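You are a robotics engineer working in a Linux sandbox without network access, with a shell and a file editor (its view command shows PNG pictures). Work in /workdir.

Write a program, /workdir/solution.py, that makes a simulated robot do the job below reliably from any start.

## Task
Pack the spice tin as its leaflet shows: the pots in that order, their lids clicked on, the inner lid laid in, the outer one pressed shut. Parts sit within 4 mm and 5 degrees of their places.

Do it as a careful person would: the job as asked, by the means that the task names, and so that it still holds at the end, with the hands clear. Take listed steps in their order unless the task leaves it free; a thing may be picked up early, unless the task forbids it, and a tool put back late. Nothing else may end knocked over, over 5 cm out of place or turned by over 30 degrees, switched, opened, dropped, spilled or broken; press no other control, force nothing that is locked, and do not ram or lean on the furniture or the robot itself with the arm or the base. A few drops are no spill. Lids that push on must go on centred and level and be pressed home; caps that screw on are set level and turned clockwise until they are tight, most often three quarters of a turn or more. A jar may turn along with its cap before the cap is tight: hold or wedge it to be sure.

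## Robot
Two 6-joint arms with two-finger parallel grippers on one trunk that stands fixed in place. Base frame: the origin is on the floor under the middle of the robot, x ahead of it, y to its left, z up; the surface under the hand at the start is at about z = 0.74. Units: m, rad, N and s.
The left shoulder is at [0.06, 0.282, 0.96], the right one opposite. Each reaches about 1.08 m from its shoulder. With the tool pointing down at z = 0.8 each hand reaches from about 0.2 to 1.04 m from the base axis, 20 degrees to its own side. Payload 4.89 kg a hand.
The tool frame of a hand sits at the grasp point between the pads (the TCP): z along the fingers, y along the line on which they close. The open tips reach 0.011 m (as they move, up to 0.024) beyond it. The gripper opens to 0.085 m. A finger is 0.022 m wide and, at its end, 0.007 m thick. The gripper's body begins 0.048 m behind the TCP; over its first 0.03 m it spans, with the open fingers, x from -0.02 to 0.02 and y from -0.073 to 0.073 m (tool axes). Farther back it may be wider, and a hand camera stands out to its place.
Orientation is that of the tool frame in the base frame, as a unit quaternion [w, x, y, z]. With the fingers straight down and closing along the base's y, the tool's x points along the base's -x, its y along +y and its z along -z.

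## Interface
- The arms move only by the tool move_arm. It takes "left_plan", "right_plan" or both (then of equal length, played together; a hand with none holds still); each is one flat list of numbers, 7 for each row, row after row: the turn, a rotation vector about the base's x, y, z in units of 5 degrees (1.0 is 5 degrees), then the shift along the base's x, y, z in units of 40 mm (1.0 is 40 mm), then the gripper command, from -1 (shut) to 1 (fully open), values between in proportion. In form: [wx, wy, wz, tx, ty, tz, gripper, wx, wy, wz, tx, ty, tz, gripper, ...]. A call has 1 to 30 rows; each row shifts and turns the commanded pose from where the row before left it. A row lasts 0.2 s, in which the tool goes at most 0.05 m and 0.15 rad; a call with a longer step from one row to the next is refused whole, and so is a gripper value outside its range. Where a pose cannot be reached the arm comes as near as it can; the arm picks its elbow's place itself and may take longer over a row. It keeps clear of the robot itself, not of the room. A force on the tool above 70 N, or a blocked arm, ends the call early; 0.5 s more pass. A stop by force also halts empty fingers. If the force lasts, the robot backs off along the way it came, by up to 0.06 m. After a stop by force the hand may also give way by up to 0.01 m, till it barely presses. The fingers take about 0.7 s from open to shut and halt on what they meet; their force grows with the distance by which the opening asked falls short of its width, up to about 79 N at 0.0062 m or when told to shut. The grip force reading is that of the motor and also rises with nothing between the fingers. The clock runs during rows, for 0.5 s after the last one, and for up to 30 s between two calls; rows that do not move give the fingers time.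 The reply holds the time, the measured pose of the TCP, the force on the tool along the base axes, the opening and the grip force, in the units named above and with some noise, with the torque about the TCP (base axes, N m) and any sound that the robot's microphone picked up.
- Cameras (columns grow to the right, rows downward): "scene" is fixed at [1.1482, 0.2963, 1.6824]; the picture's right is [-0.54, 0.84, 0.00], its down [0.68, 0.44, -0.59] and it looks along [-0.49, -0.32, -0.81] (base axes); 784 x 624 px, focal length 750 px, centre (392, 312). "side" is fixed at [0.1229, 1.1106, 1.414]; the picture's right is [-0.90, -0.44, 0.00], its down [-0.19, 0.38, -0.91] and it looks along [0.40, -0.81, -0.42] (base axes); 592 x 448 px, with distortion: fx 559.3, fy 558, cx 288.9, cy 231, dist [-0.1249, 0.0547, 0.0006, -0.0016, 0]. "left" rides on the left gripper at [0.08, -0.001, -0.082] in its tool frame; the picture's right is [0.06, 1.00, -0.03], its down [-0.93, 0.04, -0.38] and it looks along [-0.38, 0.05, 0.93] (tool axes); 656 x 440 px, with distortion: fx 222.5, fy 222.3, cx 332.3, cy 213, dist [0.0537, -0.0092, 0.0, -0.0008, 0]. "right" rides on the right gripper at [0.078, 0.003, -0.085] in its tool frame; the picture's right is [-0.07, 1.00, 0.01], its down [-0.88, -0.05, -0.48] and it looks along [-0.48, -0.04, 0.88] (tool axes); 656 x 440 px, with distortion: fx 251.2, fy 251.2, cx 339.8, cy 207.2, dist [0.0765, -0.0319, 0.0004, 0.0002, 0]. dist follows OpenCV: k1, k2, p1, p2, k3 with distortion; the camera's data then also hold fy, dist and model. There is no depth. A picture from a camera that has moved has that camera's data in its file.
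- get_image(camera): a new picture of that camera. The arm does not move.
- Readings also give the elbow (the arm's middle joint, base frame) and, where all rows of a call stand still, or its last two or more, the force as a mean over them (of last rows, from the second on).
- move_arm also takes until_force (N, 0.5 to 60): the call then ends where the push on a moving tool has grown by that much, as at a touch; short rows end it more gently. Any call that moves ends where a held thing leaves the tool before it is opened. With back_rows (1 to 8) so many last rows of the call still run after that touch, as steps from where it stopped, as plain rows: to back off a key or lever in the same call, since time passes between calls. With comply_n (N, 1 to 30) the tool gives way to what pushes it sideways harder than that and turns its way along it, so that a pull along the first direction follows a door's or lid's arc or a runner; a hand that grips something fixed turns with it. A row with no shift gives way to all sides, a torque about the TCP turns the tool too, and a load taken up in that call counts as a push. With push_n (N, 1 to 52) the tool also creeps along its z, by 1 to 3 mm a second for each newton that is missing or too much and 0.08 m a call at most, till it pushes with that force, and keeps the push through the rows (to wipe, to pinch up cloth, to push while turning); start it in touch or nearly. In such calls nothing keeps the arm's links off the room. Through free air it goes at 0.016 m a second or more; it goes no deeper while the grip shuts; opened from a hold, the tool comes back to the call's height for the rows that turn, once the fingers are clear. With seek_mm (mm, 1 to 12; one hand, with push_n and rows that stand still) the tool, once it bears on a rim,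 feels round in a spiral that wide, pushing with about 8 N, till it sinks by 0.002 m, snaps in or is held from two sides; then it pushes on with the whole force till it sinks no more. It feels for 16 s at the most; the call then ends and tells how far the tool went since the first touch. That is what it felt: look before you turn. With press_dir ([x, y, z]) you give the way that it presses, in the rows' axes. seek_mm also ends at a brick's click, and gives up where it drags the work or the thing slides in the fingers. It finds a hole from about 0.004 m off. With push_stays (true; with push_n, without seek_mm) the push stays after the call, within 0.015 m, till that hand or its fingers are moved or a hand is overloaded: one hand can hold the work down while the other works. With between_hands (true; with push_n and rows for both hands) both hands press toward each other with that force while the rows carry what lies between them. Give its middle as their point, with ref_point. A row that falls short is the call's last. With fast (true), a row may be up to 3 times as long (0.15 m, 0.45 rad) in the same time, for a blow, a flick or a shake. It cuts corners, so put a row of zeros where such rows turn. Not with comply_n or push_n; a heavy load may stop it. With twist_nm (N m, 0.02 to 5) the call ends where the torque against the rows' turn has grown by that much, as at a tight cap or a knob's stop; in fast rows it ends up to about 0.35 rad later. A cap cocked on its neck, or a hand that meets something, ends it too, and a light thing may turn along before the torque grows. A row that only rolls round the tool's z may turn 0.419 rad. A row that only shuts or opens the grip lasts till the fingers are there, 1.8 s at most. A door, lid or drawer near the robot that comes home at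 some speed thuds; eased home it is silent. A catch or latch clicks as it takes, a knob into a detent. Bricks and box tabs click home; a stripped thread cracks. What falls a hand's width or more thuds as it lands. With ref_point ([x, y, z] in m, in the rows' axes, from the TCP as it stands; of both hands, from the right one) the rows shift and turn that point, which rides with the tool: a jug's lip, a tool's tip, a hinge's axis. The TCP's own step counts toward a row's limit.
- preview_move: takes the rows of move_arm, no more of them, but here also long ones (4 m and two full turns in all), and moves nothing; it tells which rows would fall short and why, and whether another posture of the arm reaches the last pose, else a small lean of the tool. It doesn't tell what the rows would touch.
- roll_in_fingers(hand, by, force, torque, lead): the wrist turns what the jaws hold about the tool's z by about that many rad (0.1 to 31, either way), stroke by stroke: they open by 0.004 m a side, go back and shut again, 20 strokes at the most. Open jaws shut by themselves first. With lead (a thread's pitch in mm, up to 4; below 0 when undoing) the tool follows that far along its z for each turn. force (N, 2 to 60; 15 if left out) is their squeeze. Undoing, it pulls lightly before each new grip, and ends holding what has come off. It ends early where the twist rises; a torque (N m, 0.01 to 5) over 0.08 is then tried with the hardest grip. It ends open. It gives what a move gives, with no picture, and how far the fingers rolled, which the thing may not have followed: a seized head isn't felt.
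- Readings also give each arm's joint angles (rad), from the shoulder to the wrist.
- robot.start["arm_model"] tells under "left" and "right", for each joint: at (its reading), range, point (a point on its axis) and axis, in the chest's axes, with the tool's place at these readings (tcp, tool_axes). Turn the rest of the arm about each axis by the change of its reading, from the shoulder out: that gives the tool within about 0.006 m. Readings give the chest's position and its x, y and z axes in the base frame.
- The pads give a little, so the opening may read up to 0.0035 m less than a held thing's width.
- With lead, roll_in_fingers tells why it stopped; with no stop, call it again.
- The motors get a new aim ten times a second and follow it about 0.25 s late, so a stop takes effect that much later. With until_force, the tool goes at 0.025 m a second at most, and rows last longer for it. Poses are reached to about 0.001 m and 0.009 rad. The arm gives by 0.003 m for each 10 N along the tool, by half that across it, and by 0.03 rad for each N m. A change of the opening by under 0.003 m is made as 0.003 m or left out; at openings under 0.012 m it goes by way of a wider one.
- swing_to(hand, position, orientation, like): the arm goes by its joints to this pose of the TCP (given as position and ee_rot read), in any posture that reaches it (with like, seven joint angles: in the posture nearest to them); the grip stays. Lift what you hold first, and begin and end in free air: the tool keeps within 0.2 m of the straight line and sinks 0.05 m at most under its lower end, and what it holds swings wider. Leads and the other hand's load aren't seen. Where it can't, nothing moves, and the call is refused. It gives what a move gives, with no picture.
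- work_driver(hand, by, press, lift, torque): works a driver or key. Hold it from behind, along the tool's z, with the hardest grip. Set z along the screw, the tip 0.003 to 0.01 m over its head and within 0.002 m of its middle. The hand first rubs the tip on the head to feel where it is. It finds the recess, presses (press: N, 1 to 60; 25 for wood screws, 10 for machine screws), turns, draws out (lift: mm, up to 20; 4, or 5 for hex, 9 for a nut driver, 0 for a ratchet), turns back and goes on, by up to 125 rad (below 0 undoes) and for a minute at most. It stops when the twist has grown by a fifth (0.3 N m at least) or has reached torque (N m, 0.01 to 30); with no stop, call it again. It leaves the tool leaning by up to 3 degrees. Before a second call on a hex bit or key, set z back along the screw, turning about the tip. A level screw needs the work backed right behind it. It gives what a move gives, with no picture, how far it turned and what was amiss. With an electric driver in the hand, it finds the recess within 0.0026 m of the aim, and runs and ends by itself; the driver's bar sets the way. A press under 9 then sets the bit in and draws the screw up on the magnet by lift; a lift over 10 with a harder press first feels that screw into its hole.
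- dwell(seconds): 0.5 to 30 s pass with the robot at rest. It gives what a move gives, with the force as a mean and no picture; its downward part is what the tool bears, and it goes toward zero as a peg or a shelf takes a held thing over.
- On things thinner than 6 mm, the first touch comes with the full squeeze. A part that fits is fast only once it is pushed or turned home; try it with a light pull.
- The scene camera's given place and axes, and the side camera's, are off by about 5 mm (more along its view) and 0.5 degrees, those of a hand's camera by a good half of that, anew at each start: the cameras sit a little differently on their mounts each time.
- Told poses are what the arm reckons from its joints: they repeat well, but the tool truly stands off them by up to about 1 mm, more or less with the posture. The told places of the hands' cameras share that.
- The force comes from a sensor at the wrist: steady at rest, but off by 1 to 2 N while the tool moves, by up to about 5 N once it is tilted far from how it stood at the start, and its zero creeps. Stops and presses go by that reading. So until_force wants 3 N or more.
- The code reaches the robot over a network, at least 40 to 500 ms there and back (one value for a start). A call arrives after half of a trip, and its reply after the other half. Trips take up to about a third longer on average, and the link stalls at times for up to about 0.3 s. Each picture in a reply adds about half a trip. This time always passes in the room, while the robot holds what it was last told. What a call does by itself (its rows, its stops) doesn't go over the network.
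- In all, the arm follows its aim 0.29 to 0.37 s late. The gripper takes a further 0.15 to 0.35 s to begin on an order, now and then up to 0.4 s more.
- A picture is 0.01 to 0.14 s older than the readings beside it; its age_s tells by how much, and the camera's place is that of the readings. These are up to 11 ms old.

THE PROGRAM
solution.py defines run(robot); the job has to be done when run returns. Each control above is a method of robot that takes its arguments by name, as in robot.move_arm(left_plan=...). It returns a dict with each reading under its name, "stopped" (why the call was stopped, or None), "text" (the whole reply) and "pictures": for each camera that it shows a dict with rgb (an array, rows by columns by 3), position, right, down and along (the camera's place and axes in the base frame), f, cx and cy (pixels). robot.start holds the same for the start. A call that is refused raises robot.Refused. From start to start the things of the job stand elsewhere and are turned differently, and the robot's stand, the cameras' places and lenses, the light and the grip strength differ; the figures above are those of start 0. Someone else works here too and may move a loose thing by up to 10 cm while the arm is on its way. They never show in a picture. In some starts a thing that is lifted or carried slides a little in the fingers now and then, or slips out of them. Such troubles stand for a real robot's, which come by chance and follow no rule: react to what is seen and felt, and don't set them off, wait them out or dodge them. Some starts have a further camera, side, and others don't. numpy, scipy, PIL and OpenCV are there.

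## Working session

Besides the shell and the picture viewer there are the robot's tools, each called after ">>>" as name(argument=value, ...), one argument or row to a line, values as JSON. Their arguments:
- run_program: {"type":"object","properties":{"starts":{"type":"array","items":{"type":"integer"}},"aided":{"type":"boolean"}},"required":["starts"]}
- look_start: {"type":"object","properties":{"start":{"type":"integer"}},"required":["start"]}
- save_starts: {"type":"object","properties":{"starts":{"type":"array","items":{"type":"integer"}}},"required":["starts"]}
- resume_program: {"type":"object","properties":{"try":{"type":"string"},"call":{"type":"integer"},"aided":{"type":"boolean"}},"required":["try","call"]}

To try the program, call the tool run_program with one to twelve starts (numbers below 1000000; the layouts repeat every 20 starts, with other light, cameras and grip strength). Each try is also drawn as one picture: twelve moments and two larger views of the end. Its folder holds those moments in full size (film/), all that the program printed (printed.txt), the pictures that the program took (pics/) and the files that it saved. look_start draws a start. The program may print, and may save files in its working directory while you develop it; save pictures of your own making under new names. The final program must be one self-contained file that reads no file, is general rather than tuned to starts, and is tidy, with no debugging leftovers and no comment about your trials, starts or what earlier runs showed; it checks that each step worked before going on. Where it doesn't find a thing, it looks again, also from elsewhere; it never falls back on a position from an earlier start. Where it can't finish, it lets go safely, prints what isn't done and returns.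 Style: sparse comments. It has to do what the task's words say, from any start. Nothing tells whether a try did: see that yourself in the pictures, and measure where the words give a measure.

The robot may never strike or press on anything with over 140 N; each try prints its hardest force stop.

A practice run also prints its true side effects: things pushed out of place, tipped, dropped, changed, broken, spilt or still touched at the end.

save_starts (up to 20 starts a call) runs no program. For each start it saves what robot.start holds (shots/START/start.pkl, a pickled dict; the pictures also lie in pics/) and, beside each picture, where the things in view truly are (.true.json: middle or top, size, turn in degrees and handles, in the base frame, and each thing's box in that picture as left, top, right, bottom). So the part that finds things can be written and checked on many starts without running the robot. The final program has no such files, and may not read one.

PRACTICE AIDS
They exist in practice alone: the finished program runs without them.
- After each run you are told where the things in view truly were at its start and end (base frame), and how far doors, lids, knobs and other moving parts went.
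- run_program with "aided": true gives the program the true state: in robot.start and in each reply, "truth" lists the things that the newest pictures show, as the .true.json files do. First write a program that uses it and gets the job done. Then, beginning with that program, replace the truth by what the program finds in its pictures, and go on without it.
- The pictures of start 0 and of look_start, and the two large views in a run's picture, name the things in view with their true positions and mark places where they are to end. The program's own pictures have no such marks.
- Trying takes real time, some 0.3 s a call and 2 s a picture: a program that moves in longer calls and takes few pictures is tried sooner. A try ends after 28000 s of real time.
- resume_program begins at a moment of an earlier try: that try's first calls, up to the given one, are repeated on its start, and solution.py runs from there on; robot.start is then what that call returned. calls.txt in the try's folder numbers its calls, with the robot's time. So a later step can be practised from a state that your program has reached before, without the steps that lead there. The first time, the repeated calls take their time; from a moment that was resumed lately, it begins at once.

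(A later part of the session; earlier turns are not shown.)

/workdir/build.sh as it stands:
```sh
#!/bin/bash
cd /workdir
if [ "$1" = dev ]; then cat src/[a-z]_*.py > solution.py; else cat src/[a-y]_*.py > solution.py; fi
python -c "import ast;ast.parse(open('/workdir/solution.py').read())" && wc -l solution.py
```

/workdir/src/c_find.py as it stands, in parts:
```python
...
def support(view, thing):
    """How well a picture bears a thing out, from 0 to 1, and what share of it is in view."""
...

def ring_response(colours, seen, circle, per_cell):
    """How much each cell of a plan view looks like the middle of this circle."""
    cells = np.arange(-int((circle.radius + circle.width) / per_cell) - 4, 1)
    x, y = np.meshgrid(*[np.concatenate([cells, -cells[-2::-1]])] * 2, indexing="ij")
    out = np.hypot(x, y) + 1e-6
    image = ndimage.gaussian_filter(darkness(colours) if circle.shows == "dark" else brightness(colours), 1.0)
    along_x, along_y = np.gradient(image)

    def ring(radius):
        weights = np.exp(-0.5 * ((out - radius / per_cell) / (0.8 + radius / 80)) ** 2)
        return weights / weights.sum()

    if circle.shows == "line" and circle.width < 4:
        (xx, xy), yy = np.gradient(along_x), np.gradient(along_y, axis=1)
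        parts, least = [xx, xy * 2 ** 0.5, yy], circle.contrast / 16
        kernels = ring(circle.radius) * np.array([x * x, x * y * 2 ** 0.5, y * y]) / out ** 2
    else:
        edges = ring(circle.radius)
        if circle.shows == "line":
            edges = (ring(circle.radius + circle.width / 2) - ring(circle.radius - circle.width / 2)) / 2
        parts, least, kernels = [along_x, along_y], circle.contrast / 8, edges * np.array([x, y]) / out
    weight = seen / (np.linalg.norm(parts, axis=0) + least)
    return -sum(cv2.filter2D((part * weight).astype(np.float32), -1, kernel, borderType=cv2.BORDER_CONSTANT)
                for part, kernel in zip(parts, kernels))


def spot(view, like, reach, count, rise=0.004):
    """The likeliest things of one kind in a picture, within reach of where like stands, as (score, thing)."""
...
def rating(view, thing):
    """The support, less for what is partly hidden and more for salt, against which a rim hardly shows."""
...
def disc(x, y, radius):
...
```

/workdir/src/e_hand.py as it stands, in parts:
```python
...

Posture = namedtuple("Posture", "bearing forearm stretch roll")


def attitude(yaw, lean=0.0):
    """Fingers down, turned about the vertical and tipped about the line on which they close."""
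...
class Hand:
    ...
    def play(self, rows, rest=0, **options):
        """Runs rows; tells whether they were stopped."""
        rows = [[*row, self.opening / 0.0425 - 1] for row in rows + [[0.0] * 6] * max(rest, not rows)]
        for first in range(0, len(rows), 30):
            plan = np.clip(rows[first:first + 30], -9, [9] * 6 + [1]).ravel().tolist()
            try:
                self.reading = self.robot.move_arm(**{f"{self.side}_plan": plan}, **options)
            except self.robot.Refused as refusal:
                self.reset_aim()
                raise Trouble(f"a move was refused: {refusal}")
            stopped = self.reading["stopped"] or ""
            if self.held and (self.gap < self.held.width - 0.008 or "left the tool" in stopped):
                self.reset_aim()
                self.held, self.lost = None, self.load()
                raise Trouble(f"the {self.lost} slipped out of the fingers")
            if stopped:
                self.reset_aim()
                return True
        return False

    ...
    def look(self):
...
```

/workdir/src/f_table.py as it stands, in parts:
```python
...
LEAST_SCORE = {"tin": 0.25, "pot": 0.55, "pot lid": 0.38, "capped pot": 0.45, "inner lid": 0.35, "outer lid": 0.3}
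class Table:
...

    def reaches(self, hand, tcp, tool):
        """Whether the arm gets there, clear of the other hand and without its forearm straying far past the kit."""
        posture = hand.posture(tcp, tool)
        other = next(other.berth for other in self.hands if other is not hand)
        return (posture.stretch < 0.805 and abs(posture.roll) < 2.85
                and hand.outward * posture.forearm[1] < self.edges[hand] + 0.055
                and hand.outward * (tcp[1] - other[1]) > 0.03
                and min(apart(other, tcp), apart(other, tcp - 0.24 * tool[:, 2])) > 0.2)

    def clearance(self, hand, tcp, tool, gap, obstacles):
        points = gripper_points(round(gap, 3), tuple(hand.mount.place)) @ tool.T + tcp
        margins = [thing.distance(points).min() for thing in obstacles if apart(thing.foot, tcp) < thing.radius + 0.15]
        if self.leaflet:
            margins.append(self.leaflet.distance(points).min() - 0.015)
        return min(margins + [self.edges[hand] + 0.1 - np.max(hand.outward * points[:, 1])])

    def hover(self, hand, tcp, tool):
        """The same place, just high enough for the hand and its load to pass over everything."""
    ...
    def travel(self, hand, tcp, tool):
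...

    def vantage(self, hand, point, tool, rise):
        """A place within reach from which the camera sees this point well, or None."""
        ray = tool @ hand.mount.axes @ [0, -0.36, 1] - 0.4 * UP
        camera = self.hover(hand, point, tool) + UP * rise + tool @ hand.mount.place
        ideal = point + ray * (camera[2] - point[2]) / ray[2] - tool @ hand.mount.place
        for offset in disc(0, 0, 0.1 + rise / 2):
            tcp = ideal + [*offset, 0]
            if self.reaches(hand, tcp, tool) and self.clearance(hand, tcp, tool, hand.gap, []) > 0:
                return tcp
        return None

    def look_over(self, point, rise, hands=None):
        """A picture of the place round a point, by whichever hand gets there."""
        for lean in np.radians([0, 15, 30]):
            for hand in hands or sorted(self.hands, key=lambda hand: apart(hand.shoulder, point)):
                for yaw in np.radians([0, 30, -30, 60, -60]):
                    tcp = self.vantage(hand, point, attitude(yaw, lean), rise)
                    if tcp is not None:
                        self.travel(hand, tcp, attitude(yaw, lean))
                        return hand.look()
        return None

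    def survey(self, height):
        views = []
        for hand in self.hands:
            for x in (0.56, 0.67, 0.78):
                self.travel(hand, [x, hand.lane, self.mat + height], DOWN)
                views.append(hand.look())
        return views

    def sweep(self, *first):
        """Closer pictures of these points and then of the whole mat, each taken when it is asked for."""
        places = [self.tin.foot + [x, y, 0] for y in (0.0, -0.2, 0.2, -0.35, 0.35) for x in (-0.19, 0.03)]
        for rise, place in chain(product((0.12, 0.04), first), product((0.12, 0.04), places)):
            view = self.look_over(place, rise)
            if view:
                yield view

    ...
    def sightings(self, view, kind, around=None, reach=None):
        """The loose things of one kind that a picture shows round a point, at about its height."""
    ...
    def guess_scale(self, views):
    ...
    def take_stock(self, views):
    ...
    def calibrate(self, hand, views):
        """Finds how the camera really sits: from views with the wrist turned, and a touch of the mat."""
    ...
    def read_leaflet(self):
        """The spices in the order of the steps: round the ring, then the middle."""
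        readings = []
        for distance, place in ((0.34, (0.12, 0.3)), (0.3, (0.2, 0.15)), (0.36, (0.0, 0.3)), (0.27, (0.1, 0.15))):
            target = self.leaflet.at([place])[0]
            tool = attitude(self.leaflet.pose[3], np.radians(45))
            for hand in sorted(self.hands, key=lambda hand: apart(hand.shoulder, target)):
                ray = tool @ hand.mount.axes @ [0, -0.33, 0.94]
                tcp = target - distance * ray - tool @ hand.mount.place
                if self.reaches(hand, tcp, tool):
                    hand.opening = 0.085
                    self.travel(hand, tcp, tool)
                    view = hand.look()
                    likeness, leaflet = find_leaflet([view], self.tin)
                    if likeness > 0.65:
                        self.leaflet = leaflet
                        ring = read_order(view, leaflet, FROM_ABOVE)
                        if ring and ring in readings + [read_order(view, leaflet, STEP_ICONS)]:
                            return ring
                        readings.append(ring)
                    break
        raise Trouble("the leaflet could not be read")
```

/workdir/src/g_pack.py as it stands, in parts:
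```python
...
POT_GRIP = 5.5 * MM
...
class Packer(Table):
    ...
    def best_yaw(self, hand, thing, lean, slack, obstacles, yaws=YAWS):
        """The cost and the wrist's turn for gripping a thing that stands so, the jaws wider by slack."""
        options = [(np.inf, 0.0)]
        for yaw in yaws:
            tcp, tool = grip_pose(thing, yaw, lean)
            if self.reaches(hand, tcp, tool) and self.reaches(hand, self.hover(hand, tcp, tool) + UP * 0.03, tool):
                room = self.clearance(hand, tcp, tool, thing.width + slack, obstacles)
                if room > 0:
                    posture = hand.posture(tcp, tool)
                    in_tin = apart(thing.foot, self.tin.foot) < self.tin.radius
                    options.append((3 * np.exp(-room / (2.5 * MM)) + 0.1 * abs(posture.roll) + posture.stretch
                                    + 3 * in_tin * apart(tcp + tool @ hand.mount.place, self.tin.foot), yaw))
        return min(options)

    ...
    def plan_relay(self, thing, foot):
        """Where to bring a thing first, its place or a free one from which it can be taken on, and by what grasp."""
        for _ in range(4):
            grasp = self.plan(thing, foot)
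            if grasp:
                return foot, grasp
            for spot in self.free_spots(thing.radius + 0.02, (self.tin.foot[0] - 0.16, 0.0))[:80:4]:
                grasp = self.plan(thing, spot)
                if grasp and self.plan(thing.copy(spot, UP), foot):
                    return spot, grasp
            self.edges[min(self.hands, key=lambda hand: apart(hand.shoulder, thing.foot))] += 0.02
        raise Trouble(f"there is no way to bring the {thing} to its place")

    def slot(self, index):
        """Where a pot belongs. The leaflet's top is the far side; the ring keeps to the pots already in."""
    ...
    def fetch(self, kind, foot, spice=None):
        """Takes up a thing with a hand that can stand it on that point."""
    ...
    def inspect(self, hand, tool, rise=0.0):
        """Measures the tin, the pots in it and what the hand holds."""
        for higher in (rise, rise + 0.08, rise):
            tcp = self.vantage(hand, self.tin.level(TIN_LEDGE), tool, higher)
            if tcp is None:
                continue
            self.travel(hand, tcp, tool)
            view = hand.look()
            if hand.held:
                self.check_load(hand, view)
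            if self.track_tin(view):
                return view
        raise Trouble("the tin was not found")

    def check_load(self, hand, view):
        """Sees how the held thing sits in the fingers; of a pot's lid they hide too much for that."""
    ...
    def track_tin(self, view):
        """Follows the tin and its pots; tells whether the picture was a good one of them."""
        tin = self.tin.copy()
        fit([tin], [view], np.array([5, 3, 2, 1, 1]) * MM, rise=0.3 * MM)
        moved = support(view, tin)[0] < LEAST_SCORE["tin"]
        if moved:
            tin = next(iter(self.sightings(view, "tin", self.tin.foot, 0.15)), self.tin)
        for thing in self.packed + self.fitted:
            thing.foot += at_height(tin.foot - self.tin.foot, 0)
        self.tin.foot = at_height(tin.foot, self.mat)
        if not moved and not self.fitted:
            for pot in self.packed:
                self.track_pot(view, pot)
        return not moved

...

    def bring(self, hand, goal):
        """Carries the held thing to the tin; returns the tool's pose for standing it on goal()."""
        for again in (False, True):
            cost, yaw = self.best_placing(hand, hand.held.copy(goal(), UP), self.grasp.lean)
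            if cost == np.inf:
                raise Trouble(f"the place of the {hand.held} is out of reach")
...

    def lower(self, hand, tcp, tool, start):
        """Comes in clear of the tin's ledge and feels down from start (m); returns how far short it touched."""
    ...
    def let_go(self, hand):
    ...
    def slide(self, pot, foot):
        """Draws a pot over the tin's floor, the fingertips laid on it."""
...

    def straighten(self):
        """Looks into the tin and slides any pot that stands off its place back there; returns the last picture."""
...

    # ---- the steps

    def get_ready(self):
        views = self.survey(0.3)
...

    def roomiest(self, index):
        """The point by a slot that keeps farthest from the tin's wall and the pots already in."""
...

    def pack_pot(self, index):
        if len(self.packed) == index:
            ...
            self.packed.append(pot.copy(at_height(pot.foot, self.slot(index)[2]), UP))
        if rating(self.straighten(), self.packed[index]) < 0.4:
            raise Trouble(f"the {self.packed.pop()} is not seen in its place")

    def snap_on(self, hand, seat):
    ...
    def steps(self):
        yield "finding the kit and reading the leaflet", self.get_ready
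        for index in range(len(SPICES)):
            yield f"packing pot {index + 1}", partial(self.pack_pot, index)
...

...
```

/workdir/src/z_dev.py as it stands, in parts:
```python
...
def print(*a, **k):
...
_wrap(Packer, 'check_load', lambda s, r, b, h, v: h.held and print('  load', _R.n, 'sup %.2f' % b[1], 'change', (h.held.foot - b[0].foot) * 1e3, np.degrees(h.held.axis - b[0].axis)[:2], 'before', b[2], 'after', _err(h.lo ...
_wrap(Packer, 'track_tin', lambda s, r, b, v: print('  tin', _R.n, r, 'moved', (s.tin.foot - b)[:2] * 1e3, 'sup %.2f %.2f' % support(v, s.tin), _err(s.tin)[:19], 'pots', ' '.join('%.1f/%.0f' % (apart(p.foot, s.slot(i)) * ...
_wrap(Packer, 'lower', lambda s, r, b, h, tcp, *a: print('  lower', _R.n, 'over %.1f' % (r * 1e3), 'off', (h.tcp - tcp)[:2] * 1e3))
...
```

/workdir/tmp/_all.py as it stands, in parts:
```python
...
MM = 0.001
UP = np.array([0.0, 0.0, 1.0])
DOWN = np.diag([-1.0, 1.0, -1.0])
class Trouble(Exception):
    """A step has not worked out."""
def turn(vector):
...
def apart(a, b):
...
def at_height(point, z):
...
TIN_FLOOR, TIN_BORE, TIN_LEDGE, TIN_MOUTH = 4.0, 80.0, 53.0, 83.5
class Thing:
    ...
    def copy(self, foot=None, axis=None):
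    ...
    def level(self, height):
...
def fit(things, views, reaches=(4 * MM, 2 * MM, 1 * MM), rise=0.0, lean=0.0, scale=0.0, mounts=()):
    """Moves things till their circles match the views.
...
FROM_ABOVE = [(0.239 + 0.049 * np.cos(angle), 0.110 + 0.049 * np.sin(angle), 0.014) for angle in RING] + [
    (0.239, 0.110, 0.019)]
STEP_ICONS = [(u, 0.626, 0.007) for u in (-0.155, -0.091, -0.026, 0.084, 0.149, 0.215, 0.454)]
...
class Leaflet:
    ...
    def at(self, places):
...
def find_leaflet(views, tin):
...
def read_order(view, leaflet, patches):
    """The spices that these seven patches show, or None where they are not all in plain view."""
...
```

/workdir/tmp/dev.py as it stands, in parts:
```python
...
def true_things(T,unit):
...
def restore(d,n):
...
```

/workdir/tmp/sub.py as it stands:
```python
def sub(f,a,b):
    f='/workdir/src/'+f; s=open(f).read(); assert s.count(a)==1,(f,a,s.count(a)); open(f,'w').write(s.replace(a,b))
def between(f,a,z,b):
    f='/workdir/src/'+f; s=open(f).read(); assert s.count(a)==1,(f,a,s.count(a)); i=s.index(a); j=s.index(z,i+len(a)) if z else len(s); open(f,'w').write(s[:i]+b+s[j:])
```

View /workdir/tmp/a.png

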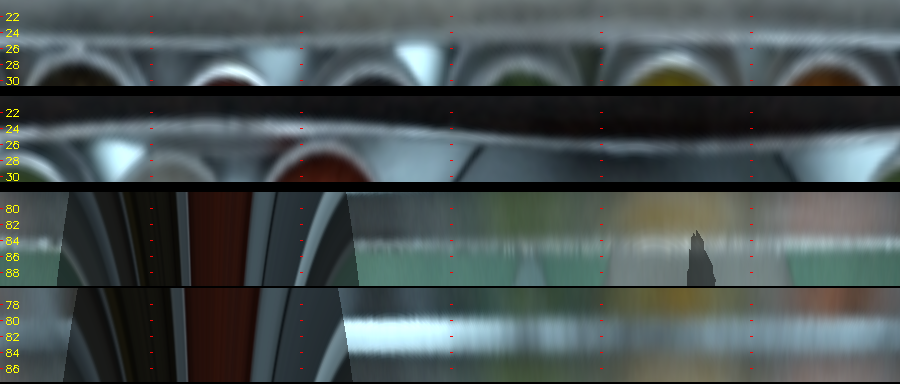

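```bash
cd /workdir && python - <<'E'
exec(open('/workdir/tmp/sub.py').read())
sub('c_find.py','''def ring_response(''','''def follow(view, thing, reaches):
    """Measures a thing of known height anew; returns its foot, its support and the share of it in view."""
    seen, rim = thing.copy(), thing.shape.circles[0].high
    fit([seen], [view], np.array(reaches) * MM, rise=1.5 * MM)
    ray = seen.level(rim) - view.place
    foot = at_height(view.place + ray * (thing.level(rim) - view.place)[2] / ray[2], thing.foot[2])
    return (foot, *support(view, seen))


def ring_response(''')
between('g_pack.py','''        tin = self.tin.copy()
        fit([tin]''','''    def bring(self''','''        foot, score, _ = follow(view, self.tin, (5, 3, 2, 1, 1))
        moved = score < LEAST_SCORE["tin"]
        if moved:
            foot = next(iter(self.sightings(view, "tin", self.tin.foot, 0.15)), self.tin).foot
        shift = at_height(foot - self.tin.foot, 0)
        for thing in self.packed + self.fitted + [self.tin]:
            thing.foot = thing.foot + shift
        if not moved and not self.fitted:
            for pot in self.packed:
                self.track_pot(view, pot)
        return not moved

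    def track_pot(self, view, pot):
        options = [follow(view, pot, (2, 1.5, 1, 1))]
        if options[0][1] < LEAST_SCORE[pot.kind] and options[0][2] > 0.6:
            options += [follow(view, other, (2, 1, 1)) for _, other in spot(view, pot, pot.radius, 3, rise=0.0)]
        foot, score, share = max(options, key=lambda option: option[1])
        pot.score = score * (share > 0.3)
        if pot.score > 0.7 * LEAST_SCORE[pot.kind]:
            pot.foot = foot

''')
sub('g_pack.py','''        if rating(self.straighten(), self.packed[index]) < 0.4:
            raise Trouble(f"the {self.packed.pop()} is not seen in its place")
''','''        for rise in (0.04, 0.02, 0.08):
            self.straighten(rise)
            if self.packed[index].score > 0.35:
                return
        raise Trouble(f"the {self.packed.pop()} is not seen in its place")
''')
between('g_pack.py','''    def straighten(self''','''    # ---- the steps''','''    def straighten(self, rise=0.04):
        """Looks into the tin and slides any pot that stands off its place back there."""
        hand, tool = self.grasp.hand, self.grasp.hand.aim_tool
        for tolerance in np.linspace(2.4, 3.6, 10) * MM:
            self.inspect(hand, tool, rise)
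            misses = [apart(pot.foot, self.slot(index)) for index, pot in enumerate(self.packed)]
            worst = int(np.argmax(misses))
            if misses[worst] < tolerance:
                return
            self.slide(self.packed[worst], self.slot(worst))
        raise Trouble(f"the {self.packed[worst]} does not stay in its place")

''')
between('g_pack.py','''        for higher in (rise, rise + 0.08, rise):''','''            view = hand.look()''','''        for higher in (0.0, 0.08, 0.0, 0.04):
            pose = self.vantage(hand, self.tin.level(TIN_LEDGE), tool, rise + higher)
            if pose is None:
                continue
            self.travel(hand, *pose)
''')
sub('g_pack.py','''            if self.track_tin(view):
                return view
''','''            if self.track_tin(view):
                return
''')
between('f_table.py','''    def vantage(self''','''    def sweep(self''','''    def vantage(self, hand, point, tool, rise):
        """A pose within reach, turned as little as may be, from which the camera sees this point well; or None."""
        for yaw in np.radians([0, 30, -30, 60, -60, 100, -100]):
            turned = turn(UP * yaw) @ tool
            ray = turned @ hand.mount.axes @ [0, -0.36, 1] - 0.4 * UP
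            height = (self.hover(hand, point, turned) + turned @ hand.mount.place - point)[2] + rise
            ideal = point + ray * height / ray[2] - turned @ hand.mount.place
            for offset in disc(0, 0, 0.1 + rise / 2):
                tcp = ideal + [*offset, 0]
                if self.reaches(hand, tcp, turned) and self.clearance(hand, tcp, turned, hand.gap, []) > 0:
                    return tcp, turned
        return None

    def look_over(self, point, rise, hands=None):
        """A picture of the place round a point, by whichever hand gets there; or None."""
        for lean in np.radians([0, 15, 30]):
            for hand in hands or sorted(self.hands, key=lambda hand: apart(hand.shoulder, point)):
                pose = self.vantage(hand, point, attitude(0.0, lean), rise)
                if pose:
                    self.travel(hand, *pose)
                    return hand.look()
        return None

    def survey(self):
        views = []
        for hand in self.hands:
            hand.opening = WIDE_OPEN
            for x in (0.56, 0.67, 0.78):
                self.travel(hand, [x, hand.lane, self.mat + 0.3], DOWN)
                views.append(hand.look())
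        return views

''')
between('f_table.py','''    def reaches(self''','''    def clearance(self''','''    def reaches(self, hand, tcp, tool):
        """Whether the arm gets there, clear of the other hand and without its forearm straying far past the kit."""
        posture = hand.posture(tcp, tool)
        other = next(other.berth for other in self.hands if other is not hand)
        spare = min(0.803 - posture.stretch, (2.85 - abs(posture.roll)) / 10,
                    self.edges[hand] + 0.055 - hand.outward * posture.forearm[1], hand.outward * (tcp - other)[1] - 0.03,
                    apart(other, tcp) - 0.2, apart(other, tcp - 0.24 * tool[:, 2]) - 0.2)
        # A carry that has begun may use up some of the reserve that it was planned with.
        return spare > (-0.008 if hand.held else 0.0)

''')
between('f_table.py','''        readings = []
''',None,'''        readings = []
        for distance, place in ((0.34, (0.12, 0.3)), (0.3, (0.2, 0.15)), (0.36, (0.0, 0.3)), (0.27, (0.1, 0.15))):
            view = self.face_leaflet(distance, place)
            likeness, leaflet = find_leaflet([view], self.tin) if view else (0.0, None)
            if likeness > 0.65:
                self.leaflet = leaflet
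                ring = read_order(view, leaflet, FROM_ABOVE)
                if ring and ring in readings + [read_order(view, leaflet, STEP_ICONS)]:
                    return ring
                readings.append(ring)
        raise Trouble("the leaflet could not be read")

    def face_leaflet(self, distance, place):
        target = self.leaflet.at([place])[0]
        for aside in (0.0, 0.2, -0.2, 0.4, -0.4, 0.6, -0.6):
            tool = attitude(self.leaflet.pose[3] + aside, np.radians(45))
            for hand in sorted(self.hands, key=lambda hand: apart(hand.shoulder, target)):
                tcp = target - tool @ (distance * hand.mount.axes @ [0, -0.33, 0.94] + hand.mount.place)
                if self.reaches(hand, tcp, tool) and self.clearance(hand, tcp, tool, WIDE_OPEN, self.things) > 0.01:
                    hand.opening = WIDE_OPEN
                    self.travel(hand, tcp, tool)
                    return hand.look()
        return None
''')
sub('e_hand.py','''"bearing forearm stretch roll")
''','''"bearing forearm stretch roll")
WIDE_OPEN = 0.085
''')
sub('e_hand.py','self.opening / 0.0425 - 1','2 * self.opening / WIDE_OPEN - 1')
sub('g_pack.py','if room > 0:','if room > (-1.5 * MM if hand.held else 0.0):')
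between('g_pack.py','''    def get_ready(self''','''    def roomiest''','''    def find_kit(self):
        views = self.survey()
        self.guess_scale(views)
        self.take_stock(views)
        for hand in reversed(self.hands):
            self.calibrate(hand, views)

    def learn_order(self):
        self.order = self.read_leaflet()

''')
sub('g_pack.py','''        yield "finding the kit and reading the leaflet", self.get_ready
''','''        yield "finding the kit", self.find_kit
        yield "reading the leaflet", self.learn_order
''')
sub('g_pack.py','''        for _ in range(4):
            try:''','''        for _ in range(6):
            try:''')
sub('z_dev.py','support(v, p)[0] * 100','p.score * 100')
E
./build.sh dev; cat > tmp/t1.py <<'E'
exec(open('/workdir/tmp/dev.py').read())
for d in ['014_start9','014_start10','014_start7','014_start6','014_start1','014_start11','014_start2']:
    E={'pot':[],'capped pot':[],'white':[]};TS=[]
    ns=[int(l.split()[1]) for l in open(f'/workdir/runs/{d}/dev.txt') if l.startswith('  tin')]
    for n in ns:
        P,h,v,T=restore(d,n)
        if h.held: P.check_load(h,v)
        TS.append(follow(v,P.tin,(5,3,2,1,1))[1]); P.track_tin(v)
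        tt={t.spice or t.kind:t for t in true_things(T,P.unit)}
        if 'tin' not in tt or P.fitted: continue
        for p in P.packed:
            if p.spice in tt and support(v,p)[1]>0.3: E['white' if p.spice=='white' and p.kind=='pot' else p.kind].append((p.score,apart(p.foot-P.tin.foot,tt[p.spice].foot-tt['tin'].foot)*1e3))
    print(d,'tin',np.percentile(TS,[0,10,50]),*[f'{k}: {np.percentile(np.array(e)[:,0],[0,5,50])} {np.percentile(np.array(e)[:,1],[50,95,100])}' for k,e in E.items() if e])
E
python tmp/t1.py
```

```text
1441 solution.py
014_start9 tin [0.56 0.62 0.76] pot: [0.75 0.76 0.86] [0.47 0.82 1.53] white: [0.75 0.75 0.75] [0.42 0.42 0.42]
014_start10 tin [0.3  0.42 0.58] pot: [0.66 0.75 0.89] [0.76 1.51 1.61] capped pot: [0.09 0.37 0.59] [0.75 1.1  1.32] white: [0.59 0.6  0.67] [0.7  1.21 1.22]
014_start7 tin [0.32 0.48 0.72] pot: [0.77 0.8  0.9 ] [0.56 1.24 1.51] capped pot: [0.34 0.44 0.67] [0.73 1.02 1.29] white: [0.34 0.39 0.75] [0.63 1.12 1.53]
014_start6 tin [0.09 0.4  0.74] pot: [0.49 0.62 0.88] [0.62 0.91 2.5 ] capped pot: [0.38 0.48 0.73] [0.77 1.25 1.32] white: [0.61 0.64 0.72] [0.72 0.92 1.06]
014_start1 tin [0.32 0.55 0.71] pot: [0.55 0.78 0.88] [0.72 1.27 2.48] capped pot: [0.29 0.37 0.67] [0.85 1.32 1.4 ] white: [0.54 0.59 0.69] [0.45 0.88 0.93]
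014_start11 tin [0.52 0.7  0.79] pot: [0.66 0.78 0.89] [0.53 1.1  1.17] capped pot: [0.43 0.47 0.73] [0.52 1.34 1.56] white: [0.63 0.63 0.68] [0.52 0.79 0.84]
014_start2 tin [0.52 0.69 0.79] pot: [0.6 0.8 0.9] [0.39 0.81 0.97] capped pot: [0.32 0.48 0.72] [0.51 1.09 1.12] white: [0.4  0.48 0.69] [0.44 0.6  0.64]
```

```bash
cd /workdir && python - <<'E'
exec(open('/workdir/tmp/sub.py').read())
between('g_pack.py','''    def pack_pot(self''','''        for rise in (0.04, 0.02, 0.08):''','''    def insert_pot(self, index):
        spice, slot = self.order[index], self.slot(index)
        for pot in self.loose:
            if pot.spice == spice and np.linalg.norm(pot.foot - slot) < 0.012:
                self.loose.remove(pot)
                return pot
        hand = self.fetch("pot", slot, spice)
        for _ in range(3):
            if self.lower(hand, *self.bring(hand, partial(self.roomiest, index)), 38 * self.unit) < POT_GRIP + 0.006:
                return self.let_go(hand)
        raise Trouble(f"the {hand.held} does not go into its place")

    def pack_pot(self, index):
        if len(self.packed) == index:
            pot = self.insert_pot(index)
            self.packed.append(pot.copy(at_height(pot.foot, self.slot(index)[2]), UP))
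''')
sub('g_pack.py','if self.packed[index].score > 0.35:','if self.packed[index].score > 0.3:')
E
./build.sh dev
```

```text
1449 solution.py
```

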